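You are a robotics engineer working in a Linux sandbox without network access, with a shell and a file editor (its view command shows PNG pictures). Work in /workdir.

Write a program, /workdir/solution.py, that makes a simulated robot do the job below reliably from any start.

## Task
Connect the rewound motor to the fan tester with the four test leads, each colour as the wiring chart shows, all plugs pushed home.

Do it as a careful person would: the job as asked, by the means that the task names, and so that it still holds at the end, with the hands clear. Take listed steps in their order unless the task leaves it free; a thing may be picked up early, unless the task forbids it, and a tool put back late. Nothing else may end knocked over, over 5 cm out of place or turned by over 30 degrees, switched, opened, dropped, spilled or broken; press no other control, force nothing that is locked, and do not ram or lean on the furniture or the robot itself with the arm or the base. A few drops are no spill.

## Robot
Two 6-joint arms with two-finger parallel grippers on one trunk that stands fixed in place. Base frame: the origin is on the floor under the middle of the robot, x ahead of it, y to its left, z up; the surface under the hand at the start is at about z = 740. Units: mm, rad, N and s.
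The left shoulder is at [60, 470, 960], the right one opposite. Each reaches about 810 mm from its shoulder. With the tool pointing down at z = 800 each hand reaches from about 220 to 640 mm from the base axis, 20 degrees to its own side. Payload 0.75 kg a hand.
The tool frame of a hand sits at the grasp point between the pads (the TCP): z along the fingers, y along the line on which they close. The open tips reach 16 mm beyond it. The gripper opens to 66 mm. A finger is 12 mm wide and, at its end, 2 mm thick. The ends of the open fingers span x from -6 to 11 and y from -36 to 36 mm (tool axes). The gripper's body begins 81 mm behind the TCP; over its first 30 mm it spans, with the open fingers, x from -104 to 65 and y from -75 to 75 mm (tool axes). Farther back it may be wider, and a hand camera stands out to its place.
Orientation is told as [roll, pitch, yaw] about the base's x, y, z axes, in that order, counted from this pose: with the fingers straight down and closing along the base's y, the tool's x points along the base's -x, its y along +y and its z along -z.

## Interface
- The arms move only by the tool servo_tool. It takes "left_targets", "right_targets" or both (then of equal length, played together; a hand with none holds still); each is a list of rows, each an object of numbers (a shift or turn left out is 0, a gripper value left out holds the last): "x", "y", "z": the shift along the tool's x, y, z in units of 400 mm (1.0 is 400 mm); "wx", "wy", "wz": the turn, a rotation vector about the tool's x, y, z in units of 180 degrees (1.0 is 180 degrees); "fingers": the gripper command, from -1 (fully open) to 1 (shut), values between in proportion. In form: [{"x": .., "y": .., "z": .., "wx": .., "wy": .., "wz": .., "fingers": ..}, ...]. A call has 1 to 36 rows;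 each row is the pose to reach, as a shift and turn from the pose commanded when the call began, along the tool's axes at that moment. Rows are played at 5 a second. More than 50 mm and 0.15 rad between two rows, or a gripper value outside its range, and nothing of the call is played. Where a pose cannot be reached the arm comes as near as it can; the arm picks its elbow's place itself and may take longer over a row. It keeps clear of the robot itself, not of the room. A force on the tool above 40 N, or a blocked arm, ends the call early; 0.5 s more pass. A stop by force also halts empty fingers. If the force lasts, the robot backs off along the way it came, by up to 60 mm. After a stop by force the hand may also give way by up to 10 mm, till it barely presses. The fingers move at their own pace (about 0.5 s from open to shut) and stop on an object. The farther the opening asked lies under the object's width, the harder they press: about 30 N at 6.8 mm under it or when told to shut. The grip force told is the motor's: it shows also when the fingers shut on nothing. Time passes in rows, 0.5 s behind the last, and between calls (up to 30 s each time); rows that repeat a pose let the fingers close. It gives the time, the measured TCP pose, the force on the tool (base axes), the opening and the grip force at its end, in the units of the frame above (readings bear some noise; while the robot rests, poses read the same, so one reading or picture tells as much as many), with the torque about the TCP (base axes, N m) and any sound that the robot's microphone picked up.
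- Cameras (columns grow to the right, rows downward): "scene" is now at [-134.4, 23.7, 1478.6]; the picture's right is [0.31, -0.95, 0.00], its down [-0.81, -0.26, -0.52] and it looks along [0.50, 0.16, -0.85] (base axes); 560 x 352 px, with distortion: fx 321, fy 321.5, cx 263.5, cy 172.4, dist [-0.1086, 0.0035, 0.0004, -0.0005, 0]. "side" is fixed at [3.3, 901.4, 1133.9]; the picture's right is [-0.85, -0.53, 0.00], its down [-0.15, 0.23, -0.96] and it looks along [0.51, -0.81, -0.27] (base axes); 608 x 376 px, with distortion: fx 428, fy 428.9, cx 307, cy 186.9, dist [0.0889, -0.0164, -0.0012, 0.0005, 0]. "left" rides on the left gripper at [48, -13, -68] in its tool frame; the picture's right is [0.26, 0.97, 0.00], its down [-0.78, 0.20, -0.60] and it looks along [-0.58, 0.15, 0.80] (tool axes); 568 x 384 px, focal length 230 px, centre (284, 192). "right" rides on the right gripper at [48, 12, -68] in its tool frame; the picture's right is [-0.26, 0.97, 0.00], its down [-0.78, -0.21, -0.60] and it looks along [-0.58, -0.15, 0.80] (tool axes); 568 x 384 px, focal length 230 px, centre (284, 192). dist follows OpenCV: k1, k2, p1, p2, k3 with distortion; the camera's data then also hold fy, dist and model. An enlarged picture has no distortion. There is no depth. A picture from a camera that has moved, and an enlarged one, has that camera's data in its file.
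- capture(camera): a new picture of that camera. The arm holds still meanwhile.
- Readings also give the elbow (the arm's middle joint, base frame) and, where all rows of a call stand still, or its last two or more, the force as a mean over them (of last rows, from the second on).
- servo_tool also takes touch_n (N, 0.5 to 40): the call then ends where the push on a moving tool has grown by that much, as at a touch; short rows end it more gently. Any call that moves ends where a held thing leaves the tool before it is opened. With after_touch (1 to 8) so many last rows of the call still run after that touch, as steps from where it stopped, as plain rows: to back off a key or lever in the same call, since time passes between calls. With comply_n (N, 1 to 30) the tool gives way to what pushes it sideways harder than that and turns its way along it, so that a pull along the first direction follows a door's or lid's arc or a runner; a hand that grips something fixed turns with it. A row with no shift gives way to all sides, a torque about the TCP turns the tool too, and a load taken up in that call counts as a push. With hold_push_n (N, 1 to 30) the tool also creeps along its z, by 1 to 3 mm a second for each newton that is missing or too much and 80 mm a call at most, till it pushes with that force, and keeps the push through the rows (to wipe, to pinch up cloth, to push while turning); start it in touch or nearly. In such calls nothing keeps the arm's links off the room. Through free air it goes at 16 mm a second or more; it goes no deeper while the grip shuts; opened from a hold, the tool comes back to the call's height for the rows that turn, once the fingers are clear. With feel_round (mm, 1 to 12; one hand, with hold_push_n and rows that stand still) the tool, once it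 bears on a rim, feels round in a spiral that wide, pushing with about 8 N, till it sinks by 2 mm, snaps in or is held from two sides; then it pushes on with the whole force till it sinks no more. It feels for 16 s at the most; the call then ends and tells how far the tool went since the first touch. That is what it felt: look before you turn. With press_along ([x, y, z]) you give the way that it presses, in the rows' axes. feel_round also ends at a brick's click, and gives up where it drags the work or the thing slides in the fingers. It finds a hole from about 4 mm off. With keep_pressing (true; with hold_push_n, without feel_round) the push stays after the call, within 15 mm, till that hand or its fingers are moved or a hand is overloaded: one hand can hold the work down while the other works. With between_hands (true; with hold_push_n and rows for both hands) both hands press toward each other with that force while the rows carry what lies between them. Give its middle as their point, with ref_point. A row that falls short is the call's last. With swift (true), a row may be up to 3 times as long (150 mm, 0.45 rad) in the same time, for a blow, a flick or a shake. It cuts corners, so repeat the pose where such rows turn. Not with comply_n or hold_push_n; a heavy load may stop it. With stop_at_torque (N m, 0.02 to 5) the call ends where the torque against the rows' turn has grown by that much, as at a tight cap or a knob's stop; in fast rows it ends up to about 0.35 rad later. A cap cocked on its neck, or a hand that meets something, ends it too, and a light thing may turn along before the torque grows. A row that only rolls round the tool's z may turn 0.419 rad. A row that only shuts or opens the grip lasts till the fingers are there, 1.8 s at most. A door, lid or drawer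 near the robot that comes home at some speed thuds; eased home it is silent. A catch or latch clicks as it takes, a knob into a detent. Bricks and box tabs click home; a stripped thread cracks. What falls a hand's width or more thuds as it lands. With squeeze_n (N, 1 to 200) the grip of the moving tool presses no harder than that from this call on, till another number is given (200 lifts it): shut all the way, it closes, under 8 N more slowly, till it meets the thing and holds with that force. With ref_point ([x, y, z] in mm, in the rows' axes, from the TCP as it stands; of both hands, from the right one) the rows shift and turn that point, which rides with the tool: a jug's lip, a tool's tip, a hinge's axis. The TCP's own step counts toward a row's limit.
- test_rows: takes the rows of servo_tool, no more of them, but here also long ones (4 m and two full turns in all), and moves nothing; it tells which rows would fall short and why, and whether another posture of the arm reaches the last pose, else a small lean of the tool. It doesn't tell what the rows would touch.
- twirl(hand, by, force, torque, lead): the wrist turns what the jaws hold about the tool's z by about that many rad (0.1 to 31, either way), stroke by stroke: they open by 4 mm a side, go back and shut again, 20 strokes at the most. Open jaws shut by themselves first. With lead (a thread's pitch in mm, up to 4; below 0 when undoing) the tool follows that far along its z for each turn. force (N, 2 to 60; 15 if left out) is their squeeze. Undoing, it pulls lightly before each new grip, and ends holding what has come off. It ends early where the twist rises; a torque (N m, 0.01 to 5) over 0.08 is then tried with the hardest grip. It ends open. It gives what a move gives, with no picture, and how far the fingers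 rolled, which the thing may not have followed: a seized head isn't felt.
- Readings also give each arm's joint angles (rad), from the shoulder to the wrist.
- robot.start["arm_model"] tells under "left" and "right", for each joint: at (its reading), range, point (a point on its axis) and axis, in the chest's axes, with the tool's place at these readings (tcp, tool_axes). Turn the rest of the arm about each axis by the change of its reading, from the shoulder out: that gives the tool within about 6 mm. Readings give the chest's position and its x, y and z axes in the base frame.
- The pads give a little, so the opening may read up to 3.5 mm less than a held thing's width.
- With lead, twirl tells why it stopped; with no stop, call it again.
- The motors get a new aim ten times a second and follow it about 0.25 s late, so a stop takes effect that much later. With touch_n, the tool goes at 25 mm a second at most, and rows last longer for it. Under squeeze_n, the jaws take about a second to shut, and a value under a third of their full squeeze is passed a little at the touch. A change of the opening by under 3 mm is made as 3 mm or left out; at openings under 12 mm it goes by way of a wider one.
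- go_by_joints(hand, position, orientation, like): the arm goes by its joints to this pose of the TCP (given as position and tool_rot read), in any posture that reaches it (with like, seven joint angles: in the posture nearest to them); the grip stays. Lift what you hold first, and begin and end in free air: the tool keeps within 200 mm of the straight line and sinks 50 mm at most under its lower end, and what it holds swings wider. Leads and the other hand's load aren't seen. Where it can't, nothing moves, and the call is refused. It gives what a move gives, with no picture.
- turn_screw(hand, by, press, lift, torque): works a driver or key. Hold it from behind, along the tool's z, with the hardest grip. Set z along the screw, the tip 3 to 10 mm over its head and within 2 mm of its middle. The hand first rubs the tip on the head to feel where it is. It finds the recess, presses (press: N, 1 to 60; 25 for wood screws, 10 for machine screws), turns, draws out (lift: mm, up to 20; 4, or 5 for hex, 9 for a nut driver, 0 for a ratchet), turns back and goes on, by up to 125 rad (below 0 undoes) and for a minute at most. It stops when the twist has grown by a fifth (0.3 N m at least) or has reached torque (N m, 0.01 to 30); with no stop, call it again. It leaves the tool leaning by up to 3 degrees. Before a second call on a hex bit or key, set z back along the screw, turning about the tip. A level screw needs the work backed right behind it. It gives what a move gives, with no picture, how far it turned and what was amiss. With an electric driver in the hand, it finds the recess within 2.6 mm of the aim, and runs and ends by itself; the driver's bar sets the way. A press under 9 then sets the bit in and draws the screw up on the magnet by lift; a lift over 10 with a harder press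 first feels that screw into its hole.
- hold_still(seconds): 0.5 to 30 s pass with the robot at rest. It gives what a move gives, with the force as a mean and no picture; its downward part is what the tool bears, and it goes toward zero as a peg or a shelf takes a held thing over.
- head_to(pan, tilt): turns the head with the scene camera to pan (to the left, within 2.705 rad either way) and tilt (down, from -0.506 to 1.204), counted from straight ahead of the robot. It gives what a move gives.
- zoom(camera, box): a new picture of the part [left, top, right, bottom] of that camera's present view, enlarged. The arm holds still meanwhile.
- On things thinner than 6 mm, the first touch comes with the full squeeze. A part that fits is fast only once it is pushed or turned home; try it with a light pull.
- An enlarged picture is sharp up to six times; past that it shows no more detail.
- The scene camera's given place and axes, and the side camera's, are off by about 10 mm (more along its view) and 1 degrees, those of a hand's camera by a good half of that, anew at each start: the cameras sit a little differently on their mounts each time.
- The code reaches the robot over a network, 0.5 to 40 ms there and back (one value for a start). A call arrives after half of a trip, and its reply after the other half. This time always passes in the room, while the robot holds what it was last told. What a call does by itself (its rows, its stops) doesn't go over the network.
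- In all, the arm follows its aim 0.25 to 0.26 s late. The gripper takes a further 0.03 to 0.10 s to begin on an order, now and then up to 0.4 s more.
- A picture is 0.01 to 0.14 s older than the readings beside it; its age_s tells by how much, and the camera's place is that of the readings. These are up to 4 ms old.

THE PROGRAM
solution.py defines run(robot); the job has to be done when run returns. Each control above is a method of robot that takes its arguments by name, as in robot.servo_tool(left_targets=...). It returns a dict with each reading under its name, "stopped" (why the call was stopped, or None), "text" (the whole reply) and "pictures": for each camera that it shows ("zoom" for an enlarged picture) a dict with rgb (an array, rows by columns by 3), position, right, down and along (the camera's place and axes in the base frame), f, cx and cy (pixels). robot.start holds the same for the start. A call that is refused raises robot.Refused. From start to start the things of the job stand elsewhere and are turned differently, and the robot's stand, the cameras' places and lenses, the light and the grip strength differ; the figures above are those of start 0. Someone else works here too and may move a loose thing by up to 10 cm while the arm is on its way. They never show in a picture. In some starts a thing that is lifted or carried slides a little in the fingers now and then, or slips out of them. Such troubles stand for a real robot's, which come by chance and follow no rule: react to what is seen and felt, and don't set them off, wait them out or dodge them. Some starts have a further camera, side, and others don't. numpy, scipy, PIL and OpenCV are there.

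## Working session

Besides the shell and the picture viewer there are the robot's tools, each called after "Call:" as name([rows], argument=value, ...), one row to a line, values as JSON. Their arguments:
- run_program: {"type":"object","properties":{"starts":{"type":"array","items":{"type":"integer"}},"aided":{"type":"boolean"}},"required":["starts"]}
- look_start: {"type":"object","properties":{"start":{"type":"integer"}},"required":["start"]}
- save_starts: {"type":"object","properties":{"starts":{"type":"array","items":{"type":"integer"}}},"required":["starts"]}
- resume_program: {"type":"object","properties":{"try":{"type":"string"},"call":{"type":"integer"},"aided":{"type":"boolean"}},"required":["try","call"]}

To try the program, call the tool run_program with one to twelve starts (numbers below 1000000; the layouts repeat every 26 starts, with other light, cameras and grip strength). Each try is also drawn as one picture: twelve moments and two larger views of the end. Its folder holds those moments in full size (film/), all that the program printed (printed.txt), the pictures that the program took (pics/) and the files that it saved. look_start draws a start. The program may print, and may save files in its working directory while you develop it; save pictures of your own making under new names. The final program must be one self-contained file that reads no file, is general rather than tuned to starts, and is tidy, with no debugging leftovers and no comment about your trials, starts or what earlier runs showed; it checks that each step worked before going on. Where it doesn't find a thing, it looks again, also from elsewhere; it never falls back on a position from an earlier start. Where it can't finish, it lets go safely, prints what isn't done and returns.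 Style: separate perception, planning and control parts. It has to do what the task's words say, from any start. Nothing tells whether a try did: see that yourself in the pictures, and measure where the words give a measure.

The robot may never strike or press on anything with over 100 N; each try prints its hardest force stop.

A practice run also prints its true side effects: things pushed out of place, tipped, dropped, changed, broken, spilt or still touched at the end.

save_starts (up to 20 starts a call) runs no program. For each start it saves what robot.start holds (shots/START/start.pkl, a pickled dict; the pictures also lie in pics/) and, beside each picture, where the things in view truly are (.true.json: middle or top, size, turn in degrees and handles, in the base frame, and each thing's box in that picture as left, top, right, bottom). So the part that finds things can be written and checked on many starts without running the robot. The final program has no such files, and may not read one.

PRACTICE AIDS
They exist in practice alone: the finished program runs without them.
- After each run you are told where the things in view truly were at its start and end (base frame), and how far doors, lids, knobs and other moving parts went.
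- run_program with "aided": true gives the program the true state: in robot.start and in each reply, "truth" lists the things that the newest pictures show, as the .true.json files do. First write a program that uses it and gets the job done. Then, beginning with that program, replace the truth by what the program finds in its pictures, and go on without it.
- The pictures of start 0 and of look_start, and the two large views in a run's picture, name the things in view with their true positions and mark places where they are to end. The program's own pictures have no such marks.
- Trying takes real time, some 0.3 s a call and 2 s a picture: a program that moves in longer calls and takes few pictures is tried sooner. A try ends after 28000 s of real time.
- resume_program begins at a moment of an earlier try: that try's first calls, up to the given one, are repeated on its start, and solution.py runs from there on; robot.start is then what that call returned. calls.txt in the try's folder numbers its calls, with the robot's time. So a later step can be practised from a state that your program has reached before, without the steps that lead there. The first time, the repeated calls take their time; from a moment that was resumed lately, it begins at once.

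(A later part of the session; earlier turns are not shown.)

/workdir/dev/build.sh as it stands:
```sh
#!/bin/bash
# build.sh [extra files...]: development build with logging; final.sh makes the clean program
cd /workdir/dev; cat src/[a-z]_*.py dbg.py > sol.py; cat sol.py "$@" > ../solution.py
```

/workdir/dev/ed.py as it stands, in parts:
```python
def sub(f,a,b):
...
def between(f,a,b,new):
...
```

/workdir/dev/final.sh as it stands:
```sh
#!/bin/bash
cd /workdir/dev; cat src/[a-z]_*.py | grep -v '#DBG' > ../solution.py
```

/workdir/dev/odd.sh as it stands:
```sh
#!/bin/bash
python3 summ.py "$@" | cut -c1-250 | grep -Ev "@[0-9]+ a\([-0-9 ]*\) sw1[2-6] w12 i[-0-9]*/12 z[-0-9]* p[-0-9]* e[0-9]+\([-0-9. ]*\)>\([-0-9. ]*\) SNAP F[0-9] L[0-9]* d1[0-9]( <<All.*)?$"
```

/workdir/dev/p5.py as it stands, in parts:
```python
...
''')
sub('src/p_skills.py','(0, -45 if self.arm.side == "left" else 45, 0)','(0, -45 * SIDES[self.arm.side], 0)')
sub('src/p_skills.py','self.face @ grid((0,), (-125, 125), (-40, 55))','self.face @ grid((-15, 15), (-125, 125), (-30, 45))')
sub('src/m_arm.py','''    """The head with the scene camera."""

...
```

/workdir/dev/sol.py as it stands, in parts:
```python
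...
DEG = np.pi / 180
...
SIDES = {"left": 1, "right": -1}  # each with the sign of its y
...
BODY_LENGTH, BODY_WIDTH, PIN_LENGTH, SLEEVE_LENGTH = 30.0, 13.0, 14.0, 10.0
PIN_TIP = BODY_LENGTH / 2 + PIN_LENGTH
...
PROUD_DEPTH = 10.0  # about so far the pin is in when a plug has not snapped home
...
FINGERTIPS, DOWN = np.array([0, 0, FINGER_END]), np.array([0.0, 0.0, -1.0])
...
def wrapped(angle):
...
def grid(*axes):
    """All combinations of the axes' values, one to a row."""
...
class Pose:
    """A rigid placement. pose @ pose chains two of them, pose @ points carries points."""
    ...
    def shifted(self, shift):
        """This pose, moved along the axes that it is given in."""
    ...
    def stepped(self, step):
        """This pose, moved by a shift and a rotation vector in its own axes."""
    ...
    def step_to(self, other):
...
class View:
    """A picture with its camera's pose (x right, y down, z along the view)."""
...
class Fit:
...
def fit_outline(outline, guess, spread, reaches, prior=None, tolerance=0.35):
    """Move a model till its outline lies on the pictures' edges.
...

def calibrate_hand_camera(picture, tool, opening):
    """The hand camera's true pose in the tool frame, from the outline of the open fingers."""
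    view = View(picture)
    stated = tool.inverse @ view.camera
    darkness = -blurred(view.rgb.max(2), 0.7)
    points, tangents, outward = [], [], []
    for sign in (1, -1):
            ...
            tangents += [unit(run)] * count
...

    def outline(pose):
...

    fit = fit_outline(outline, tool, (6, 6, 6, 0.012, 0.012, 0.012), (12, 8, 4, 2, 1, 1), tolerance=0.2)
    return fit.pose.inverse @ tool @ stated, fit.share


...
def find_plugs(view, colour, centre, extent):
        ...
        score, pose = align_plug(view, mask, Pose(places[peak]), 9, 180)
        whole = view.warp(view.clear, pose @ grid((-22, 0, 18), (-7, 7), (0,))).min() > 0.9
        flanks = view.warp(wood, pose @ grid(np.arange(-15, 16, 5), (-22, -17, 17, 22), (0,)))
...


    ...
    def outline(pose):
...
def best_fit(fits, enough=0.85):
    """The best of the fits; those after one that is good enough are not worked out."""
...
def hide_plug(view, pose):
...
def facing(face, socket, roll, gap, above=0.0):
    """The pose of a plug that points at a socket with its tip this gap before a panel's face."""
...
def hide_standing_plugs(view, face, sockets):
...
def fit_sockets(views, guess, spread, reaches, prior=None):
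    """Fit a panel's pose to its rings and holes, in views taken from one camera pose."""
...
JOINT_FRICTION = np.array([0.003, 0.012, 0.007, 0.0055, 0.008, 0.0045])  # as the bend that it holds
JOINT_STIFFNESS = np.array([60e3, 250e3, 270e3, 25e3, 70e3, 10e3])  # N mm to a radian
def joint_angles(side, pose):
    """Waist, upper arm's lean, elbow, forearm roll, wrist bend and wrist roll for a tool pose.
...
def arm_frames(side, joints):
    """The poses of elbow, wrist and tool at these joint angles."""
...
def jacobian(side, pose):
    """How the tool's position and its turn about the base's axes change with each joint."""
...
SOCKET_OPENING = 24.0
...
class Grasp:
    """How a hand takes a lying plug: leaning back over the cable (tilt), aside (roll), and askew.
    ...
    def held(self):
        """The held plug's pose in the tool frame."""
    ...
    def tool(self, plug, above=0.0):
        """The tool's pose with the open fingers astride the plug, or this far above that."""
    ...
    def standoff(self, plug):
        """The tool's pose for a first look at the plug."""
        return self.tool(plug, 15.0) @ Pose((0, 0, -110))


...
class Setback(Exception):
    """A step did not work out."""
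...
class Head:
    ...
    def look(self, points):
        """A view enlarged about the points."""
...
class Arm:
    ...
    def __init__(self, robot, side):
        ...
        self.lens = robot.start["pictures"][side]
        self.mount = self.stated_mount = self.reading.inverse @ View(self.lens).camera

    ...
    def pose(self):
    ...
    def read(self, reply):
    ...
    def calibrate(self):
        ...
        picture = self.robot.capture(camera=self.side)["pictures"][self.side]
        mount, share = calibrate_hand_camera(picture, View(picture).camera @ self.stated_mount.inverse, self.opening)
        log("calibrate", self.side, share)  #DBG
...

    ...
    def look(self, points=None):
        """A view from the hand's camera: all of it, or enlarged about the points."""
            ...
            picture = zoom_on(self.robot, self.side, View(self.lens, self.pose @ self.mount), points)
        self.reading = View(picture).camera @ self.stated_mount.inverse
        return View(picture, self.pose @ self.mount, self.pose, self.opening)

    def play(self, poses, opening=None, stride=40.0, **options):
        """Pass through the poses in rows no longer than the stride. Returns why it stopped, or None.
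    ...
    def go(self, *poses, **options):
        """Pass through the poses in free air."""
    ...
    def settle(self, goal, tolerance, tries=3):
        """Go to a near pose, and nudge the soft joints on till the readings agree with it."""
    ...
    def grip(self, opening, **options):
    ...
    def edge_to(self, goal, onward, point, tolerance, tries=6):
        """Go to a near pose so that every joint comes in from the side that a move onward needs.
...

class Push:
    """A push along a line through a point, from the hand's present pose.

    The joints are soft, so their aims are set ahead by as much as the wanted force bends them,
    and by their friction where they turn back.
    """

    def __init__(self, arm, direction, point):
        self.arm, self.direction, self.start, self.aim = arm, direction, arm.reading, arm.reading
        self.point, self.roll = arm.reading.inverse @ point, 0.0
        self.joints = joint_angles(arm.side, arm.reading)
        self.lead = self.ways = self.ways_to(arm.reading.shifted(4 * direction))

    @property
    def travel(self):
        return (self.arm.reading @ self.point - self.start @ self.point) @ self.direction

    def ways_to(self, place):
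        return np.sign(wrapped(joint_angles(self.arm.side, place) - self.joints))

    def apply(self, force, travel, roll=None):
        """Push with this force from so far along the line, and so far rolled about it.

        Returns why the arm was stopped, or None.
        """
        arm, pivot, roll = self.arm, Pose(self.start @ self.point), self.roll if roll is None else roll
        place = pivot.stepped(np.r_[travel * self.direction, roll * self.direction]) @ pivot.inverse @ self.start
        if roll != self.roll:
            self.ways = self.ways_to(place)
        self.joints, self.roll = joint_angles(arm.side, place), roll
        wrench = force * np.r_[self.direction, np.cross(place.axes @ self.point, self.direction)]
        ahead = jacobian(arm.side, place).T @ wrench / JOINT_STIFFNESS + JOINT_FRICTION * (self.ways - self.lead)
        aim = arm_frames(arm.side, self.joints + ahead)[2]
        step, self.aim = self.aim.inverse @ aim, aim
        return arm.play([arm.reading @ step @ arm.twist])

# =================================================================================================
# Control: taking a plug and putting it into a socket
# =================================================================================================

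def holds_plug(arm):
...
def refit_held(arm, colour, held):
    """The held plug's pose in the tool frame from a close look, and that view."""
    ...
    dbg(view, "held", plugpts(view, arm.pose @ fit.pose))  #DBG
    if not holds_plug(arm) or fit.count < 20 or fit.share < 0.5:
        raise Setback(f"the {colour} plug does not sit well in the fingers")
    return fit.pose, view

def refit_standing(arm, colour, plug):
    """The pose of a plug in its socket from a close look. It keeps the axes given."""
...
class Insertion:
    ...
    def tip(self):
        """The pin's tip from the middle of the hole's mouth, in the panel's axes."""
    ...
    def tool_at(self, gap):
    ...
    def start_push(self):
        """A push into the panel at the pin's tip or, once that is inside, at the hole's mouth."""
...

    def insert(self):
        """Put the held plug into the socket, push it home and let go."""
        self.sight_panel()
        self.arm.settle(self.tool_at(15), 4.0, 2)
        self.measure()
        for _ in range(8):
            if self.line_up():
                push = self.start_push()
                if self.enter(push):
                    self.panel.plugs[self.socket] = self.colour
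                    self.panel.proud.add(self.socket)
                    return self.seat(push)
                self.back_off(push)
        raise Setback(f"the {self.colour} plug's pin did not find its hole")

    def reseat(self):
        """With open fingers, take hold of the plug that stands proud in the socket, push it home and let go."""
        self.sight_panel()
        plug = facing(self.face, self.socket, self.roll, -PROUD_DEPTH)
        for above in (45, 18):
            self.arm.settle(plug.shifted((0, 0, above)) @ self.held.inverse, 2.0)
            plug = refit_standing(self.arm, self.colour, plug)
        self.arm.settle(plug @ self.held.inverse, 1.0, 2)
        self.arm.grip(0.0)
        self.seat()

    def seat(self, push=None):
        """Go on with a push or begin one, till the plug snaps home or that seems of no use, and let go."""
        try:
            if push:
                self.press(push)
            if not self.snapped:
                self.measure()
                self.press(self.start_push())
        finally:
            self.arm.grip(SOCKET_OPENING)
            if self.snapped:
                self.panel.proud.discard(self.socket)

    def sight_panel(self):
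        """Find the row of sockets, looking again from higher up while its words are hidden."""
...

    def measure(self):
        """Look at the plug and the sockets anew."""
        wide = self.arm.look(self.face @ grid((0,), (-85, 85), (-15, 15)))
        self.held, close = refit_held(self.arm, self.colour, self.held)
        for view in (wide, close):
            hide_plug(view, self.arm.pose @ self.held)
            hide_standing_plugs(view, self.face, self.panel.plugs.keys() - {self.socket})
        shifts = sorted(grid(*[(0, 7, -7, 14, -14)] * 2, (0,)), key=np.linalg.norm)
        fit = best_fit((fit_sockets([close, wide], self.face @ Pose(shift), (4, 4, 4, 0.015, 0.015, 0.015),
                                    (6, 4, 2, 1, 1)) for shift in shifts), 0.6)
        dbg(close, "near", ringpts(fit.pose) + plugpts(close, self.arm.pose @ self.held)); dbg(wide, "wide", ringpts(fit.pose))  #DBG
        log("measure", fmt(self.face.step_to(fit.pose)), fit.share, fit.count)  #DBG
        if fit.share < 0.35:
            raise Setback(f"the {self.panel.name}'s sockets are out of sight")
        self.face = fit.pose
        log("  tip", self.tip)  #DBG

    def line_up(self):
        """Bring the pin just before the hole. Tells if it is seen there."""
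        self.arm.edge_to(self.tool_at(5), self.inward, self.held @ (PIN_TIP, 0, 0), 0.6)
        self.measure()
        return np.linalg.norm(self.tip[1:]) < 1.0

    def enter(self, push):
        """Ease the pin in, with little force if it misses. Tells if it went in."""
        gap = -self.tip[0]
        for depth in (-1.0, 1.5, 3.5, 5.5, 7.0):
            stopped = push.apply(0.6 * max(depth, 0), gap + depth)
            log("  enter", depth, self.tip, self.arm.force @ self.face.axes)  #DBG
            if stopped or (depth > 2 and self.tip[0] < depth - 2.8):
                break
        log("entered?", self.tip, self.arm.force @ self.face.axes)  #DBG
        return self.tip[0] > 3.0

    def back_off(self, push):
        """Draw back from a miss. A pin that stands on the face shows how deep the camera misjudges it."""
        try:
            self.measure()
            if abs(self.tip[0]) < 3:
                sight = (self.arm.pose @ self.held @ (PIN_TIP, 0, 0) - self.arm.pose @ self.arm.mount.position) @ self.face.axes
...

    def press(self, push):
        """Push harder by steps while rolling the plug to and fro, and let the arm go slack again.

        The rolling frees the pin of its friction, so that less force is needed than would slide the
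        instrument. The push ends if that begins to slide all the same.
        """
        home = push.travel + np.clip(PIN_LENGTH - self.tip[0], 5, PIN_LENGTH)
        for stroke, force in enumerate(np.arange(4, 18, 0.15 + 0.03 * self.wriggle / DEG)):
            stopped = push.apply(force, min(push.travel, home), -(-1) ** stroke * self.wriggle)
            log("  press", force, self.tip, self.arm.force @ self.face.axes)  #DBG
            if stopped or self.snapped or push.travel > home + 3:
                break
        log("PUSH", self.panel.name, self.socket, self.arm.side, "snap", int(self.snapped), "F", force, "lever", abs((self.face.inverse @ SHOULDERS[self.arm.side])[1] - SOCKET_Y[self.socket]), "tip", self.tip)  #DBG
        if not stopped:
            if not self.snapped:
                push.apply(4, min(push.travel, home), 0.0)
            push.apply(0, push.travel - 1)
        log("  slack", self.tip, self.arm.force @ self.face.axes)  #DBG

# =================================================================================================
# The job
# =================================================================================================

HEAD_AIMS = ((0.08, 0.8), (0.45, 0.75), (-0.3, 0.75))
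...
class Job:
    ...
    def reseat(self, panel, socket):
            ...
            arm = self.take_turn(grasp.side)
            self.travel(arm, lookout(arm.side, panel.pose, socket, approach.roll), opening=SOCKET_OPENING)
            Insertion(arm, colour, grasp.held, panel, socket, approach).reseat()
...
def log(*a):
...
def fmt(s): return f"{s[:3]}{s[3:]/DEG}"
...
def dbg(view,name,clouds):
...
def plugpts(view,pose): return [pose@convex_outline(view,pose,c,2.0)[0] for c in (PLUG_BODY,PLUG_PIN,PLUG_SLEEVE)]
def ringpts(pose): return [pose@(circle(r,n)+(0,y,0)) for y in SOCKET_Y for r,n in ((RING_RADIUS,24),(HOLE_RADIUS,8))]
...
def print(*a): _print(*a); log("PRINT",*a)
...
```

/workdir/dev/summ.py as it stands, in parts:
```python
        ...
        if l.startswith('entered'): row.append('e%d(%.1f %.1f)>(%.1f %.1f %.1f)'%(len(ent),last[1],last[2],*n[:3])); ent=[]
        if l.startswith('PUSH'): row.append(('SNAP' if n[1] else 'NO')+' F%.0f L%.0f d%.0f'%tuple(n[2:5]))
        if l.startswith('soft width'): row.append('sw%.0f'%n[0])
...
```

```bash
cd /workdir/dev; cp -r src src_050; cat ed.py; python3 - <<'E'
from ed import *
sub('c_plug','grid((-22, 0, 18), (-7, 7), (0,))','grid((-16, 0, 16), (-7, 7), (0,))')
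sub('i_plan','return self.tool(plug, 15.0) @ Pose((0, 0, -110))','return self.tool(plug, 15.0) @ Pose((15, 0, -116))')
# readings from the servo alone
between('b_view','def calibrate_hand_camera','    darkness =','''def calibrate_hand_camera(picture, stated, opening):
    """The hand camera's true pose in the tool frame, from its stated one and the open fingers' outline."""
    view = View(picture, stated)
''')
sub('b_view','''fit_outline(outline, tool, (6, 6, 6, 0.012, 0.012, 0.012), (12, 8, 4, 2, 1, 1), tolerance=0.2)
    return fit.pose.inverse @ tool @ stated, fit.share''','''fit_outline(outline, Pose(), (6, 6, 6, 0.012, 0.012, 0.012), (12, 8, 4, 2, 1, 1), tolerance=0.2)
    return fit.pose.inverse @ stated, fit.share''')
sub('m_arm','self.mount = self.stated_mount = self.reading','self.mount = self.reading')
sub('m_arm','calibrate_hand_camera(picture, View(picture).camera @ self.stated_mount.inverse, self.opening)','calibrate_hand_camera(picture, self.mount, self.opening)')
sub('m_arm','''        self.reading = View(picture).camera @ self.stated_mount.inverse
''','')
s=open('src/m_arm.py').read()
i=s.index('class Push:')
s=s[:i]+'''class Push:
    """A push along a line through a point, from the hand's present pose.

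    The joints are soft, so their aims are set ahead by as much as the wanted force bends them,
    and by their friction where they turn back. The readings err, so a point that is held fast
    seems to move as the hand rolls about it; sway holds by how much to a radian, as last felt.
    """

    def __init__(self, arm, direction, point):
        self.arm, self.direction, self.start, self.aim = arm, direction, arm.reading, arm.reading
        self.point, self.roll = arm.reading.inverse @ point, 0.0
        self.joints = joint_angles(arm.side, arm.reading)
        self.lead = self.ways = self.ways_to(arm.reading.shifted(4 * direction))
        self.sway, self.strokes = np.zeros(3), []

    @property
    def shift(self):
        return self.arm.reading @ self.point - self.start @ self.point

    @property
    def travel(self):
        return (self.shift - self.roll * self.sway) @ self.direction

    def ways_to(self, place):
        return np.sign(wrapped(joint_angles(self.arm.side, place) - self.joints))

    def apply(self, force, travel, roll=None):
        """Push with this force from so far along the line, and so far rolled about it.

        Returns why the arm was stopped, or None.
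        """
        arm, pivot, roll = self.arm, Pose(self.start @ self.point), self.roll if roll is None else roll
        step = np.r_[travel * self.direction + roll * self.sway, roll * self.direction]
        place = pivot.stepped(step) @ pivot.inverse @ self.start
        if roll != self.roll:
            self.ways = self.ways_to(place)
        self.joints, self.roll = joint_angles(arm.side, place), roll
        wrench = force * np.r_[self.direction, np.cross(place.axes @ self.point, self.direction)]
        ahead = jacobian(arm.side, place).T @ wrench / JOINT_STIFFNESS + JOINT_FRICTION * (self.ways - self.lead)
        aim = arm_frames(arm.side, self.joints + ahead)[2]
        change, self.aim = self.aim.inverse @ aim, aim
        return arm.play([arm.reading @ change @ arm.twist])

    def stroke(self, force, roll):
        """Roll over to this angle while pushing, and feel the sway. Returns why the arm was stopped, or None."""
        self.strokes = self.strokes or [np.r_[self.roll, self.shift]]
        stopped = self.apply(force, self.travel, roll)
        self.strokes.append(np.r_[roll, self.shift])
        if len(self.strokes) > 2:
            zigzag = np.diff(self.strokes[-3:], 2, axis=0)[0]
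            self.sway = np.clip(zigzag[1:] / zigzag[0], -35, 35)
        return stopped
'''
open('src/m_arm.py','w').write(s)

sub('p_skills','''    if not holds_plug(arm) or fit.count < 20 or fit.share < 0.5:
''','''    if not holds_plug(arm) or fit.count < 20 or fit.share < 0.5 or fit.pose.axes[2, 0] > np.sin(43 * DEG):
''')
between('p_skills','    def insert(self):','    def sight_panel(self):','''    def insert(self):
        """Put the held plug into the socket, push it home and let go."""
        self.sight_panel()
        self.come_near()
        for _ in range(8):
            if self.line_up():
                push = self.start_push()
                if self.enter(push):
                    self.panel.plugs[self.socket] = self.colour
                    self.panel.proud.add(self.socket)
                    return self.seat(push)
                self.back_off(push)
        raise Setback(f"the {self.colour} plug's pin did not find its hole")

    def reseat(self):
        """With open fingers, take hold of the plug that stands proud in the socket, push it home and let go."""
        self.sight_panel()
        plug = facing(self.face, self.socket, self.roll, -PROUD_DEPTH)
        for above in (45, 18):
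            self.arm.settle(plug.shifted((0, 0, above)) @ self.held.inverse, 2.0)
            plug = refit_standing(self.arm, self.colour, plug)
        for above in (12, 0):
            self.arm.edge_to(plug.shifted((0, 0, above)) @ self.held.inverse, DOWN, FINGERTIPS, 1.5, 3 if above else 1)
        self.arm.grip(0.0)
        self.seat(self.start_push())

    def seat(self, push):
        """Press the plug home and let go."""
        try:
            if self.arm.holding:
                self.press(push)
        finally:
            self.arm.grip(SOCKET_OPENING)
            if self.snapped:
                self.panel.proud.discard(self.socket)

''')
between('p_skills','    def measure(self):','    def enter(self, push):','''    def measure(self):
        """Look at the plug and the sockets anew. Tells if enough of the sockets was seen."""
        wide = self.arm.look(self.face @ grid((0,), (-85, 85), (-15, 15)))
        self.held, close = refit_held(self.arm, self.colour, self.held)
        for view in (wide, close):
            hide_plug(view, self.arm.pose @ self.held)
            hide_standing_plugs(view, self.face, self.panel.plugs.keys() - {self.socket})
        shifts = sorted(grid(*[(0, 7, -7, 14, -14)] * 2, (0,)), key=np.linalg.norm)
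        fit = best_fit((fit_sockets([close, wide], self.face @ Pose(shift), (4, 4, 4, 0.015, 0.015, 0.015),
                                    (6, 4, 2, 1, 1)) for shift in shifts), 0.6)
        dbg(close, "near", ringpts(fit.pose) + plugpts(close, self.arm.pose @ self.held)); dbg(wide, "wide", ringpts(fit.pose))  #DBG
        log("measure", fmt(self.face.step_to(fit.pose)), fit.share, fit.count)  #DBG
        seen = fit.share > 0.35 and fit.count >= 15
        if seen:
            self.face = fit.pose
        log("  tip", self.tip)  #DBG
        return seen

    def leeway(self):
        """The extra gap to keep while the hand has still to turn, since the readings' error changes with that."""
        return max(45 * np.linalg.norm(self.arm.pose.step_to(self.tool_at(0))[3:]) - 4, 0)

    def come_near(self):
        """Come down before the socket and find it again, stepping aside where a finger hides it."""
        gap = 15 + self.leeway()
        for aside in (0, 8, 14):
            shift = -aside * SIDES[self.arm.side] * self.face.axes[:, 1]
            self.arm.settle(self.tool_at(gap).shifted(shift), 4.0, 2)
            if self.measure():
                return
        raise Setback(f"the {self.panel.name}'s sockets are out of sight")

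    def line_up(self):
        """Bring the pin just before the hole. Tells if it is seen there."""
        self.arm.edge_to(self.tool_at(5 + self.leeway()), self.inward, self.held @ (PIN_TIP, 0, 0), 0.6)
        self.measure()
        return np.linalg.norm(self.tip[1:]) < 1.0 and self.tip[0] > -9

''')
s=open('src/p_skills.py').read()
i=s.index('    def press(self, push):')
s=s[:i]+'''    def press(self, push):
        """Push while rolling the plug to and fro till it snaps home, and let the arm go slack again.

        The rolling frees the pin of its friction, so that it creeps in under less force than would
        slide the instrument. The force is only raised as far as that creeping needs.
        """
        farthest = push.travel + np.clip(PIN_LENGTH - self.tip[0], 5, PIN_LENGTH) + 14
        force, pace, travels = 3.0, 0.3 + 2.4 * self.wriggle, [push.travel] * 2
        for stroke in range(70):
            part = min((stroke + 1) / 4, 1)
            stopped = push.stroke(part * force, part * self.wriggle * (-1) ** stroke)
            travels.append(push.travel)
            log("  press", force, push.travel, push.sway @ self.face.axes * 0.42, self.arm.force @ self.face.axes)  #DBG
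            if stopped or self.snapped or push.travel > farthest:
                break
            force = np.clip(force + np.clip(pace - (travels[-1] - travels[-3]) / 2, -0.5, 0.4), 3, 20)
        log("PUSH", self.panel.name, self.socket, self.arm.side, "snap", int(self.snapped), "F", force, "strokes", stroke + 1, "travel", push.travel - travels[0])  #DBG
        if not stopped:
            if not self.snapped:
                push.stroke(3, 0.0)
            push.apply(0, push.travel - 0.3 * force)
        log("  slack", self.tip, self.arm.force @ self.face.axes)  #DBG
'''
open('src/p_skills.py','w').write(s)
sub('t_job','approach.roll), opening=SOCKET_OPENING)','approach.roll), opening=SOCKET_OPENING + 6)')
s=open('summ.py').read().replace("' F%.0f L%.0f d%.0f'","' F%.0f n%.0f d%.0f'"); open('summ.py','w').write(s)
E
./build.sh; python3 -c "
from sol import *
for t in (20,35,48): print(np.degrees(np.arcsin(Grasp('left',t*DEG).held.axes[2,0])))"
```

```text
def sub(f,a,b):
    s=open(f).read(); assert s.count(a)==1,(f,a,s.count(a)); open(f,'w').write(s.replace(a,b))
def between(f,a,b,new):
    s=open(f).read(); i=s.index(a); j=s.index(b,i) if b else len(s); open(f,'w').write(s[:i]+new+s[j:])
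19.999999999999996
35.0
48.00000000000001Traceback (most recent call last):
  File "<stdin>", line 2, in <module>
  File "/workdir/dev/ed.py", line 2, in sub
    s=open(f).read(); assert s.count(a)==1,(f,a,s.count(a)); open(f,'w').write(s.replace(a,b))
      ~~~~^^^
FileNotFoundError: [Errno 2] No such file or directory: 'c_plug'
```

```bash
cd /workdir/dev; cat > ed.py <<'E'
def path(f): return f if '.' in f else f'/workdir/dev/src/{f}.py'
def sub(f,a,b):
    f=path(f); s=open(f).read(); assert s.count(a)==1,(f,a,s.count(a)); open(f,'w').write(s.replace(a,b))
def between(f,a,b,new):
    f=path(f); s=open(f).read(); i=s.index(a); j=s.index(b,i) if b else len(s); open(f,'w').write(s[:i]+new+s[j:])
E
python3 - <<'E'
from ed import *
sub('c_plug','grid((-22, 0, 18), (-7, 7), (0,))','grid((-16, 0, 16), (-7, 7), (0,))')
sub('i_plan','return self.tool(plug, 15.0) @ Pose((0, 0, -110))','return self.tool(plug, 15.0) @ Pose((15, 0, -116))')
between('b_view','def calibrate_hand_camera','    darkness =','''def calibrate_hand_camera(picture, stated, opening):
    """The hand camera's true pose in the tool frame, from its stated one and the open fingers' outline."""
    view = View(picture, stated)
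''')
sub('b_view','''fit_outline(outline, tool, (6, 6, 6, 0.012, 0.012, 0.012), (12, 8, 4, 2, 1, 1), tolerance=0.2)
    return fit.pose.inverse @ tool @ stated, fit.share''','''fit_outline(outline, Pose(), (6, 6, 6, 0.012, 0.012, 0.012), (12, 8, 4, 2, 1, 1), tolerance=0.2)
    return fit.pose.inverse @ stated, fit.share''')
sub('m_arm','self.mount = self.stated_mount = self.reading','self.mount = self.reading')
sub('m_arm','calibrate_hand_camera(picture, View(picture).camera @ self.stated_mount.inverse, self.opening)','calibrate_hand_camera(picture, self.mount, self.opening)')
sub('m_arm','''        self.reading = View(picture).camera @ self.stated_mount.inverse
''','')
between('m_arm','class Push:',None,'''class Push:
    """A push along a line through a point, from the hand's present pose.

    The joints are soft, so their aims are set ahead by as much as the wanted force bends them,
    and by their friction where they turn back. The readings err, so a point that is held fast
    seems to move as the hand rolls about it; sway holds by how much to a radian, as last felt.
    """

    def __init__(self, arm, direction, point):
        self.arm, self.direction, self.start, self.aim = arm, direction, arm.reading, arm.reading
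        self.point, self.roll = arm.reading.inverse @ point, 0.0
        self.joints = joint_angles(arm.side, arm.reading)
        self.lead = self.ways = self.ways_to(arm.reading.shifted(4 * direction))
        self.sway, self.strokes = np.zeros(3), []

    @property
    def shift(self):
        return self.arm.reading @ self.point - self.start @ self.point

    @property
    def travel(self):
        return (self.shift - self.roll * self.sway) @ self.direction

    def ways_to(self, place):
        return np.sign(wrapped(joint_angles(self.arm.side, place) - self.joints))

    def apply(self, force, travel, roll=None):
        """Push with this force from so far along the line, and so far rolled about it.

        Returns why the arm was stopped, or None.
        """
        arm, pivot, roll = self.arm, Pose(self.start @ self.point), self.roll if roll is None else roll
        step = np.r_[travel * self.direction + roll * self.sway, roll * self.direction]
        place = pivot.stepped(step) @ pivot.inverse @ self.start
        if roll != self.roll:
            self.ways = self.ways_to(place)
        self.joints, self.roll = joint_angles(arm.side, place), roll
        wrench = force * np.r_[self.direction, np.cross(place.axes @ self.point, self.direction)]
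        ahead = jacobian(arm.side, place).T @ wrench / JOINT_STIFFNESS + JOINT_FRICTION * (self.ways - self.lead)
        aim = arm_frames(arm.side, self.joints + ahead)[2]
        change, self.aim = self.aim.inverse @ aim, aim
        return arm.play([arm.reading @ change @ arm.twist])

    def stroke(self, force, roll):
        """Roll over to this angle while pushing, and feel the sway. Returns why the arm was stopped, or None."""
        self.strokes = self.strokes or [np.r_[self.roll, self.shift]]
        stopped = self.apply(force, self.travel, roll)
        self.strokes.append(np.r_[roll, self.shift])
        if len(self.strokes) > 2:
            zigzag = np.diff(self.strokes[-3:], 2, axis=0)[0]
            self.sway = np.clip(zigzag[1:] / zigzag[0], -35, 35)
        return stopped
''')
sub('p_skills','''    if not holds_plug(arm) or fit.count < 20 or fit.share < 0.5:
''','''    if not holds_plug(arm) or fit.count < 20 or fit.share < 0.5 or fit.pose.axes[2, 0] > np.sin(43 * DEG):
''')
between('p_skills','    def insert(self):','    def sight_panel(self):','''    def insert(self):
        """Put the held plug into the socket, push it home and let go."""
        self.sight_panel()
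        self.come_near()
        for _ in range(8):
            if self.line_up():
                push = self.start_push()
                if self.enter(push):
                    self.panel.plugs[self.socket] = self.colour
                    self.panel.proud.add(self.socket)
                    return self.seat(push)
                self.back_off(push)
        raise Setback(f"the {self.colour} plug's pin did not find its hole")

    def reseat(self):
        """With open fingers, take hold of the plug that stands proud in the socket, push it home and let go."""
        self.sight_panel()
        plug = facing(self.face, self.socket, self.roll, -PROUD_DEPTH)
        for above in (45, 18):
            self.arm.settle(plug.shifted((0, 0, above)) @ self.held.inverse, 2.0)
            plug = refit_standing(self.arm, self.colour, plug)
        self.arm.edge_to(plug.shifted((0, 0, 14)) @ self.held.inverse, DOWN, FINGERTIPS, 1.5, 3)
        self.arm.go(plug @ self.held.inverse, stride=4.0)
        self.arm.grip(0.0)
        self.seat(self.start_push())

    def seat(self, push):
        """Press the plug home and let go."""
        try:
            if self.arm.holding:
                self.press(push)
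        finally:
            self.arm.grip(SOCKET_OPENING)
            if self.snapped:
                self.panel.proud.discard(self.socket)

''')
between('p_skills','    def measure(self):','    def enter(self, push):','''    def measure(self):
        """Look at the plug and the sockets anew. Tells if enough of the sockets was seen."""
        wide = self.arm.look(self.face @ grid((0,), (-85, 85), (-15, 15)))
        self.held, close = refit_held(self.arm, self.colour, self.held)
        for view in (wide, close):
            hide_plug(view, self.arm.pose @ self.held)
            hide_standing_plugs(view, self.face, self.panel.plugs.keys() - {self.socket})
        shifts = sorted(grid(*[(0, 7, -7, 14, -14)] * 2, (0,)), key=np.linalg.norm)
        fit = best_fit((fit_sockets([close, wide], self.face @ Pose(shift), (4, 4, 4, 0.015, 0.015, 0.015),
                                    (6, 4, 2, 1, 1)) for shift in shifts), 0.6)
        dbg(close, "near", ringpts(fit.pose) + plugpts(close, self.arm.pose @ self.held)); dbg(wide, "wide", ringpts(fit.pose))  #DBG
        log("measure", fmt(self.face.step_to(fit.pose)), fit.share, fit.count)  #DBG
        seen = fit.share > 0.35 and fit.count >= 15
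        if seen:
            self.face = fit.pose
        log("  tip", self.tip)  #DBG
        return seen

    def leeway(self):
        """The extra gap to keep while the hand has still to turn, since the readings' error changes with that."""
        return max(45 * np.linalg.norm(self.arm.pose.step_to(self.tool_at(0))[3:]) - 4, 0)

    def come_near(self):
        """Come down before the socket and find it again, stepping aside where a finger hides it."""
        gap = 15 + self.leeway()
        for aside in (0, 8, 14):
            shift = -aside * SIDES[self.arm.side] * self.face.axes[:, 1]
            self.arm.settle(self.tool_at(gap).shifted(shift), 4.0, 2)
            if self.measure():
                return
        raise Setback(f"the {self.panel.name}'s sockets are out of sight")

    def line_up(self):
        """Bring the pin just before the hole. Tells if it is seen there."""
        self.arm.edge_to(self.tool_at(5 + self.leeway()), self.inward, self.held @ (PIN_TIP, 0, 0), 0.6)
        self.measure()
        return np.linalg.norm(self.tip[1:]) < 1.0 and self.tip[0] > -9

''')
between('p_skills','    def press(self, push):',None,'''    def press(self, push):
        """Push while rolling the plug to and fro till it snaps home, and let the arm go slack again.

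        The rolling frees the pin of its friction, so that it creeps in under less force than would
        slide the instrument. The force is only raised as far as that creeping needs.
        """
        farthest = push.travel + np.clip(PIN_LENGTH - self.tip[0], 5, PIN_LENGTH) + 14
        force, pace, travels = 3.0, 0.3 + 2.4 * self.wriggle, [push.travel] * 2
        for stroke in range(70):
            part = min((stroke + 1) / 4, 1)
            stopped = push.stroke(part * force, part * self.wriggle * (-1) ** stroke)
            travels.append(push.travel)
            log("  press", force, push.travel, push.sway @ self.face.axes * 0.42, self.arm.force @ self.face.axes)  #DBG
            if stopped or self.snapped or push.travel > farthest:
                break
            force = np.clip(force + np.clip(pace - (travels[-1] - travels[-3]) / 2, -0.5, 0.4), 3, 20)
        log("PUSH", self.panel.name, self.socket, self.arm.side, "snap", int(self.snapped), "F", force, "strokes", stroke + 1, "travel", push.travel - travels[0])  #DBG
        if not stopped:
            if not self.snapped:
                push.stroke(3, 0.0)
            push.apply(0, push.travel - 0.3 * force)
        log("  slack", self.tip, self.arm.force @ self.face.axes)  #DBG
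''')
sub('t_job','approach.roll), opening=SOCKET_OPENING)','approach.roll), opening=SOCKET_OPENING + 6)')
sub('summ.py',"' F%.0f L%.0f d%.0f'","' F%.0f n%.0f d%.0f'")
sub('odd.sh',"SNAP F[0-9] L[0-9]* d1[0-9]","SNAP F[0-9] n[12]?[0-9] d1?[0-9]")
E
./build.sh; python3 -c "import sol"
```

```text
(no output)
```

Call:
run_program(starts=[4,2,3,12])

```text
start 4: the program ran to its end; ended at 894 s after 612 calls; force stops 0; side effects: none; picture: runs/053_start4/film.png
truly, at the start (base frame, mm): yellow test lead middle [338.0, 212.0, 743.0]; yellow test plug middle [373.0, 481.0, 746.0], turned -33.0 degrees; yellow test plug middle [304.0, -58.0, 746.0], turned -40.0 degrees; black test lead middle [390.0, 100.0, 743.0]; black test plug middle [389.0, 360.0, 746.0], turned -96.0 degrees; black test plug middle [393.0, -160.0, 746.0], turned -27.0 degrees; red test lead middle [416.0, 162.0, 743.0]; red test plug middle [408.0, 435.0, 746.0], turned -119.0 degrees; red test plug middle [426.0, -109.0, 746.0], turned -22.0 degrees; blue test lead middle [504.0, 85.0, 743.0]; blue test plug middle [455.0, 341.0, 746.0], turned -140.0 degrees; blue test plug middle [555.0, -169.0, 746.0], turned -7.0 degrees; cabin fan rotor middle [387.0, -324.0, 754.0], turned -50.0 degrees; fan tester middle [621.0, 28.0, 815.0], turned -98.0 degrees
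truly, at the end (base frame, mm): yellow test lead middle [397.0, 113.0, 763.0]; yellow test plug middle [529.0, 188.0, 788.0], turned -83.0 degrees; yellow test plug middle [540.0, 15.0, 788.0], turned 84.0 degrees; black test lead middle [408.0, 197.0, 759.0]; black test plug middle [518.0, 279.0, 788.0], turned -82.0 degrees; black test plug middle [553.0, 107.0, 788.0], turned 83.0 degrees; red test lead middle [414.0, 153.0, 757.0]; red test plug middle [514.0, 325.0, 788.0], turned -82.0 degrees; red test plug middle [533.0, -30.0, 788.0], turned -99.0 degrees; blue test lead middle [428.0, 99.0, 763.0]; blue test plug middle [524.0, 233.0, 788.0], turned -82.0 degrees; blue test plug middle [546.0, 61.0, 788.0], turned 82.0 degrees; knurled thumb screw middle [342.0, -472.0, 757.0], turned -90.0 degrees; knurled thumb screw middle [388.0, -472.0, 757.0], turned -90.0 degrees; cabin fan rotor middle [387.0, -324.0, 754.0], turned -50.0 degrees; cabin fan rear guard middle [570.0, -410.0, 762.0], turned -78.0 degrees
All eight plugs are home, as the wiring chart shows.

start 2: the program ran to its end; ended at 797 s after 538 calls; force stops 0; side effects: none; picture: runs/053_start2/film.png
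truly, at the start (base frame, mm): yellow test lead middle [271.0, 111.0, 743.0]; yellow test plug middle [246.0, 382.0, 746.0], turned -20.0 degrees; yellow test plug middle [295.0, -159.0, 746.0], turned -27.0 degrees; black test lead middle [347.0, 186.0, 743.0]; black test plug middle [364.0, 446.0, 746.0], turned 34.0 degrees; black test plug middle [320.0, -71.0, 746.0], turned 18.0 degrees; red test lead middle [344.0, 94.0, 743.0]; red test plug middle [310.0, 361.0, 746.0], turned -29.0 degrees; red test plug middle [356.0, -173.0, 746.0], turned -23.0 degrees; blue test lead middle [450.0, 85.0, 743.0]; blue test plug middle [424.0, 344.0, 746.0], turned -145.0 degrees; blue test plug middle [478.0, -173.0, 746.0], turned -12.0 degrees; fan tester middle [577.0, -27.0, 815.0], turned -88.0 degrees; cabin fan rotor middle [337.0, -374.0, 754.0], turned -50.0 degrees; rewound motor middle [558.0, 225.0, 805.0], turned -91.0 degrees
truly, at the end (base frame, mm): yellow test lead middle [350.0, 54.0, 760.0]; yellow test plug middle [471.0, 157.0, 788.0], turned -90.0 degrees; yellow test plug middle [499.0, -53.0, 788.0], turned -89.0 degrees; black test lead middle [359.0, 147.0, 759.0]; black test plug middle [472.0, 249.0, 788.0], turned 88.0 degrees; black test plug middle [496.0, 39.0, 788.0], turned 93.0 degrees; red test lead middle [391.0, 94.0, 763.0]; red test plug middle [474.0, 295.0, 788.0], turned -90.0 degrees; red test plug middle [500.0, -99.0, 788.0], turned 94.0 degrees; blue test lead middle [376.0, 98.0, 757.0]; blue test plug middle [471.0, 203.0, 788.0], turned -88.0 degrees; blue test plug middle [497.0, -7.0, 788.0], turned 93.0 degrees; knurled thumb screw middle [338.0, -522.0, 757.0], turned -90.0 degrees; knurled thumb screw middle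 [292.0, -522.0, 757.0], turned -90.0 degrees; cabin fan rotor middle [337.0, -374.0, 754.0], turned -50.0 degrees; cabin fan rear guard middle [520.0, -460.0, 762.0], turned -78.0 degrees
All eight plugs are home, as the wiring chart shows.

start 3: the program ran to its end; ended at 1330 s after 750 calls; force stops 3, the hardest at 40 N; side effects: none; picture: runs/053_start3/film.png
truly, at the start (base frame, mm): yellow test lead middle [371.0, 111.0, 743.0]; yellow test plug middle [388.0, 383.0, 746.0], turned -9.0 degrees; yellow test plug middle [345.0, -158.0, 746.0], turned -178.0 degrees; black test lead middle [468.0, 157.0, 743.0]; black test plug middle [428.0, 415.0, 746.0], turned 126.0 degrees; black test plug middle [509.0, -99.0, 746.0], turned -35.0 degrees; red test lead middle [382.0, 8.0, 743.0]; red test plug middle [356.0, 277.0, 746.0], turned -100.0 degrees; red test plug middle [415.0, -260.0, 746.0], turned -32.0 degrees; blue test lead middle [476.0, 91.0, 743.0]; blue test plug middle [503.0, 350.0, 746.0], turned -77.0 degrees; blue test plug middle [456.0, -167.0, 746.0], turned -121.0 degrees; rewound motor middle [596.0, 171.0, 805.0], turned -83.0 degrees; fan tester middle [624.0, -74.0, 815.0], turned -98.0 degrees
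truly, at the end (base frame, mm): yellow test lead middle [408.0, 42.0, 760.0]; yellow test plug middle [517.0, 93.0, 788.0], turned -82.0 degrees; yellow test plug middle [542.0, -86.0, 788.0], turned 84.0 degrees; black test lead middle [434.0, 64.0, 752.0]; black test plug middle [507.0, 184.0, 788.0], turned -82.0 degrees; black test plug middle [359.0, 50.0, 753.0], turned 127.0 degrees; red test lead middle [365.0, 62.0, 752.0]; red test plug middle [502.0, 230.0, 788.0], turned -82.0 degrees; red test plug middle [442.0, -97.0, 746.0], turned -89.0 degrees; blue test lead middle [407.0, 39.0, 758.0]; blue test plug middle [513.0, 138.0, 788.0], turned -81.0 degrees; blue test plug middle [550.0, -41.0, 788.0], turned -99.0 degrees; knurled thumb screw middle [342.0, -572.0, 757.0], turned -90.0 degrees; knurled thumb screw middle [388.0, -572.0, 757.0], turned -90.0 degrees; cabin fan rotor middle [387.0, -424.0, 754.0], turned -50.0 degrees; cabin fan rear guard middle [570.0, -510.0, 762.0], turned -78.0 degrees
Setback: the left arm was stopped: stopped in row 16 (left hand): the force on the tool passed its limit at 40 N (the readings are from after the stop); the commanded pose is now the measured one.
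Setback: the left arm was stopped: stopped in row 16 (left hand): the force on the tool passed its limit at 40 N (the readings are from after the stop); the commanded pose is now the measured one.
Setback: the fingers did not get astride the black plug.
Setback: the black plug is not where it was seen.
Setback: the left arm was stopped: stopped in row 16 (left hand): the force on the tool passed its limit at 40 N (the readings are from after the stop); the commanded pose is now the measured one.
Setback: the black plug is not where it was seen.
Setback: the black plug is not where it was seen.
Setback: the black plug lies the other way round.
Setback: the black plug does not sit well in the fingers.
Not done: the black lead is not plugged into the tester.

start 12: the program ran to its end; ended at 792 s after 531 calls; force stops 0; side effects: none; picture: runs/053_start12/film.png
truly, at the start (base frame, mm): yellow test lead middle [291.0, 76.0, 743.0]; yellow test plug middle [282.0, 348.0, 746.0], turned -23.0 degrees; yellow test plug middle [301.0, -196.0, 746.0], turned -30.0 degrees; black test lead middle [352.0, 2.0, 743.0]; black test plug middle [349.0, 262.0, 746.0], turned -95.0 degrees; black test plug middle [356.0, -258.0, 746.0], turned -27.0 degrees; red test lead middle [388.0, 128.0, 743.0]; red test plug middle [380.0, 401.0, 746.0], turned -119.0 degrees; red test plug middle [399.0, -142.0, 746.0], turned -22.0 degrees; blue test lead middle [449.0, 18.0, 743.0]; blue test plug middle [431.0, 278.0, 746.0], turned -147.0 degrees; blue test plug middle [471.0, -241.0, 746.0], turned -13.0 degrees; rewound motor middle [559.0, 168.0, 805.0], turned -74.0 degrees; fan tester middle [539.0, -79.0, 815.0], turned -88.0 degrees
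truly, at the end (base frame, mm): yellow test lead middle [340.0, -11.0, 761.0]; yellow test plug middle [492.0, 80.0, 788.0], turned -74.0 degrees; yellow test plug middle [461.0, -105.0, 788.0], turned -89.0 degrees; black test lead middle [335.0, 68.0, 759.0]; black test plug middle [469.0, 170.0, 788.0], turned -74.0 degrees; black test plug middle [458.0, -13.0, 788.0], turned -89.0 degrees; red test lead middle [357.0, 21.0, 757.0]; red test plug middle [457.0, 214.0, 788.0], turned -73.0 degrees; red test plug middle [463.0, -151.0, 788.0], turned -89.0 degrees; blue test lead middle [364.0, -11.0, 760.0]; blue test plug middle [480.0, 126.0, 787.0], turned 59.0 degrees; blue test plug middle [460.0, -59.0, 788.0], turned -89.0 degrees; knurled thumb screw middle [338.0, -572.0, 757.0], turned -90.0 degrees; knurled thumb screw middle [292.0, -572.0, 757.0], turned -90.0 degrees; cabin fan rotor middle [337.0, -424.0, 754.0], turned -50.0 degrees; cabin fan rear guard middle [520.0, -510.0, 762.0], turned -78.0 degrees
All eight plugs are home, as the wiring chart shows.
```

```bash
cd /workdir/dev; python3 summ.py 053 | cut -c1-260
```

```text
== 053_start2
  blu/t r t-30 r0 s0 TOW28 @34 a(-3 0 6) a(-2 -0 2) sw2 w2 lay aside ([390.  -30.  746.5] -90.00)
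  blu/m l t20 r-15 s-15 @70 a(-0 -2 1) sw12 w12 i5/12 z-0 p1 e3(0.3 0.4)>(6.9 0.3 -0.2) SNAP F4 n10 d7
  blu/t l t30 r0 s0 @127 a(1 2 2) sw12 w12 i-10/12 z-1 p9 e5(-0.5 0.1)>(7.5 0.5 0.0) SNAP F5 n10 d6
  bla/t l t25 r0 s0 @187 a(-1 1 1) sw12 w12 i-10/12 z0 p4 e5(0.2 -0.9)>(8.8 0.1 -0.5) SNAP F3 n6 d6
  bla/m l t20 r0 s0 @243 a(-1 -0 1) sw14 w12 i10/12 z1 p1 e2(0.3 -0.6)>(7.9 1.5 0.0) SNAP F3 n7 d6
  red/m l t20 r0 s0 @294 a(0 -0 1) sw13 w12 i5/12 z0 p1 e3(-0.8 -0.4)>(8.0 0.4 0.3) SNAP F3 n6 d7
  red/t r t25 r0 s0 @345 a(-0 -1 4) a(0 -1 2) sw12 w12 i5/12 z-1 p5 e3(-0.3 -0.6)>(-0.4 0.4 -1.8) e5(-0.2 0.1)>(7.4 0.0 0.9) SNAP F4 n8 d7
  yel/m l t20 r10 s15 @422 a(-2 -0 1) sw12 w12 i0/12 z-1 p0 e2(-0.9 -0.2)>(8.8 0.1 -0.1) SNAP F3 n6 d6
  yel/t r t25 r0 s0 @471 a(-3 -1 2) sw12 w12 i0/12 z-0 p8 e3(-0.3 -0.4)>(7.7 -0.2 0.9) SNAP F6 n11 d6 <<All eight plugs are home, as the wiring chart shows.>>
== 053_start3
  bla/t r t15 r-35 s165 TOW28 @35 a(2 1 3) sw2 w2 lay aside ([430.   30.  746.5] -90.00)
  blu/m l t20 r-20 s-30 @64 a(-1 -2 2) sw14 w12 i0/12 z-2 p11 e3(0.5 -0.3)>(7.2 0.2 0.2) SNAP F3 n8 d7
  blu/t r t30 r15 s15 @121 a(-2 2 1) sw12 w12 i10/12 z-2 p11 e6(0.4 -0.8)>(8.7 0.1 -0.0) SNAP F4 n7 d5
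  bla/t l t35 r0 s0 @181 [STOP the force on the tool passed its  186] <<Setback: the left arm was stopped: stopped in row 16 (left hand): the force on the t>>
  bla/t l t30 r5 s0 @194 [STOP the force on the tool passed its  199] <<Setback: the left arm was stopped: stopped in row 16 (left hand): the force on the t>>
  bla/t r t15 r0 s180 TOW28 @205 a(-2 2 5) a(1 2 6) a(3 2 8) <<Setback: the fingers did not get astride the black plug.>>
  bla/m l t20 r-15 s0 @243 a(-1 1 2) sw15 w12 i0/12 z3 p-0 e1(-0.2 0.3)>(7.3 0.2 0.1) SNAP F4 n10 d6
  red/t r t25 r0 s0 @297 a(-2 3 2) sw12 w12 i5/12 z-0 p4 e1(-0.1 0.5)>(7.5 0.4 0.0) SNAP F5 n9 d6
  red/m l t20 r0 s0 @352 a(-3 0 3) sw12 w12 i0/12 z-0 p1 e1(-0.9 0.1)>(7.5 -0.4 0.2) SNAP F4 n10 d7
  yel/m l t20 r0 s0 @406 a(-6 -4 6) a(-3 -1 5) sw13 w12 i0/12 z-0 p2 e5(-0.8 0.5)>(7.4 -0.0 0.6) SNAP F3 n6 d5
  yel/t r t30 r5 s15 @469 a(-1 2 1) sw12 w12 i5/12 z-1 p10 e11(-0.6 0.1)>(6.6 0.1 0.1) SNAP F5 n10 d6
  bla/t l t35 r0 s15 @538
  bla/t r t-15 r0 s0 TOW28 @542 a(-4 -19 1) a(-0 3 -0) sw3 w2 lay aside ([370.  -50.  746.5] -93.97) [heard: pop call 575]
  bla/t l t35 r0 s0 @585 <<Setback: the black plug is not where it was seen.>>
  bla/t l t30 r5 s0 @594 [STOP the force on the tool passed its  599] <<Setback: the left arm was stopped: stopped in row 16 (left hand): the force on the t>>
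  bla/t r t15 r0 s180 TOW28 @605 a(3 1 3) sw3 w2 lay aside ([330.  -10.  746.5] -110.01)
  bla/t l t35 r0 s15 @636 <<Setback: the black plug is not where it was seen.>>
  bla/t l t30 r5 s0 @645 <<Setback: the black plug is not where it was seen.>>
  bla/t r t15 r0 s180 TOW28 @654 a(-0 1 -1) sw2 w2 lay aside ([410.   30.  746.5] -90.00)
  bla/t r t35 r0 s0 @699 <<Setback: the black plug lies the other way round.>>
  bla/t l t35 r5 s0 @717 a(3 -1 4) sw3 w2 lay aside ([370.  -50.  746.5] -57.87) <<Setback: the black plug does not sit well in the fingers.>> <<Not done: the black lead is not plugged into the tester.>>
== 053_start4
  blu/m l t20 r-15 s-15 @35 a(-0 -3 0) sw12 w12 i0/12 z-1 p2 e1(0.4 -0.8)>(7.6 0.2 -0.3) SNAP F3 n6 d6
  blu/t r t15 r-15 s180 TOW0 @87 a(-1 2 -1) sw12 w12 lay aside ([370.   50.  746.5] -66.19)
  bla/m l t20 r0 s0 @121 a(0 -6 3) sw12 w12 i5/12 z0 p-0 e3(0.1 -0.7)>(-0.5 -0.6 -0.7) e4(-0.4 0.4)>(7.0 0.0 -0.5) SNAP F4 n14 d10
  red/t r t25 r10 s15 @201 a(-0 -1 2) sw12 w12 i20/12 z0 p6 e10(0.4 0.2)>(7.6 0.6 -0.1) SNAP F5 n9 d7
  red/m l t20 r-5 s0 @268 ROLLED 15.85 1.80 5.00 a(3 -2 1) sw12 w12 i5/12 z0 p-0 e1(-0.1 0.5)>(6.1 0.2 -0.2) SNAP F5 n12 d7
  bla/t r t15 r0 s0 TOW0 @327 a(-0 -3 2) sw12 w12 lay aside ([410.  -90.  746.5] -91.67)
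  bla/t l t30 r5 s0 @359 a(-3 2 4) sw12 w12 i0/12 z-2 p10 e6(0.5 0.4)>(7.5 1.3 0.4) SNAP F3 n8 d8
  blu/t l t30 r-5 s0 @419 a(1 -4 1) sw12 w12 i-5/12 z-0 p10 e9(-0.7 0.3)>(7.7 0.6 -0.0) SNAP F3 n6 d6
  yel/m l t20 r0 s0 @486 a(1 -6 4) sw12 w12 i0/12 z-0 p1 e8(0.3 -0.7)>(8.1 0.5 -0.9) SNAP F3 n6 d5
  yel/t l t35 r-5 s0 @546 a(1 4 2) sw12 w12 i-10/12 z-2 p15 e5(0.6 0.8)>(7.3 1.3 -0.1) SNAP F6 n14 d10 <<All eight plugs are home, as the wiring chart shows.>>
== 053_start12
  blu/m l t20 r-20 s-15 @36 a(-1 -0 1) sw15 w12 i-10/12 z2 p-1 e3(0.2 0.9)>(5.6 -0.6 0.2) SNAP F4 n9 d6
  blu/t r t35 r0 s180 TOW0 @92 a(0 -0 1) sw13 w12 lay aside ([350.  -70.  746.5] -86.85)
  bla/m l t20 r0 s0 @125 a(3 -0 1) sw12 w12 i0/12 z0 p-1 e3(-0.4 0.1)>(7.0 -1.1 -0.7) SNAP F5 n8 d5
  blu/t r t25 r0 s0 @180 ROLLED -18.50 1.19 -5.00 a(0 1 -1) sw12 w12 i0/12 z1 p6 e7(0.1 -0.5)>(8.9 -0.1 -0.5) SNAP F4 n7 d6
  bla/t r t30 r0 s0 @245 a(-3 2 2) sw12 w12 i5/12 z-1 p10 e6(-0.4 0.9)>(7.9 0.2 -0.1) SNAP F4 n7 d6
  red/m l t20 r0 s0 @302 a(0 1 4) sw12 w12 i0/12 z0 p-1 e2(0.5 0.2)>(6.0 -0.6 -1.0) SNAP F4 n10 d7
  red/t r t25 r15 s30 @356 a(-2 1 1) sw12 w12 i0/12 z-0 p5 e4(0.2 0.0)>(5.9 0.2 -0.5) SNAP F4 n9 d7
  yel/t r t25 r0 s0 @415 a(1 0 0) sw12 w12 i0/12 z0 p4 e5(0.2 0.7)>(7.4 0.3 -0.3) SNAP F4 n7 d5
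  yel/m l t15 r0 s0 @471 a(2 0 2) sw12 w12 i-25/7 z0 p-6 e3(0.4 0.4)>(5.7 -1.3 0.2) SNAP F6 n16 d6 <<All eight plugs are home, as the wiring chart shows.>>
```

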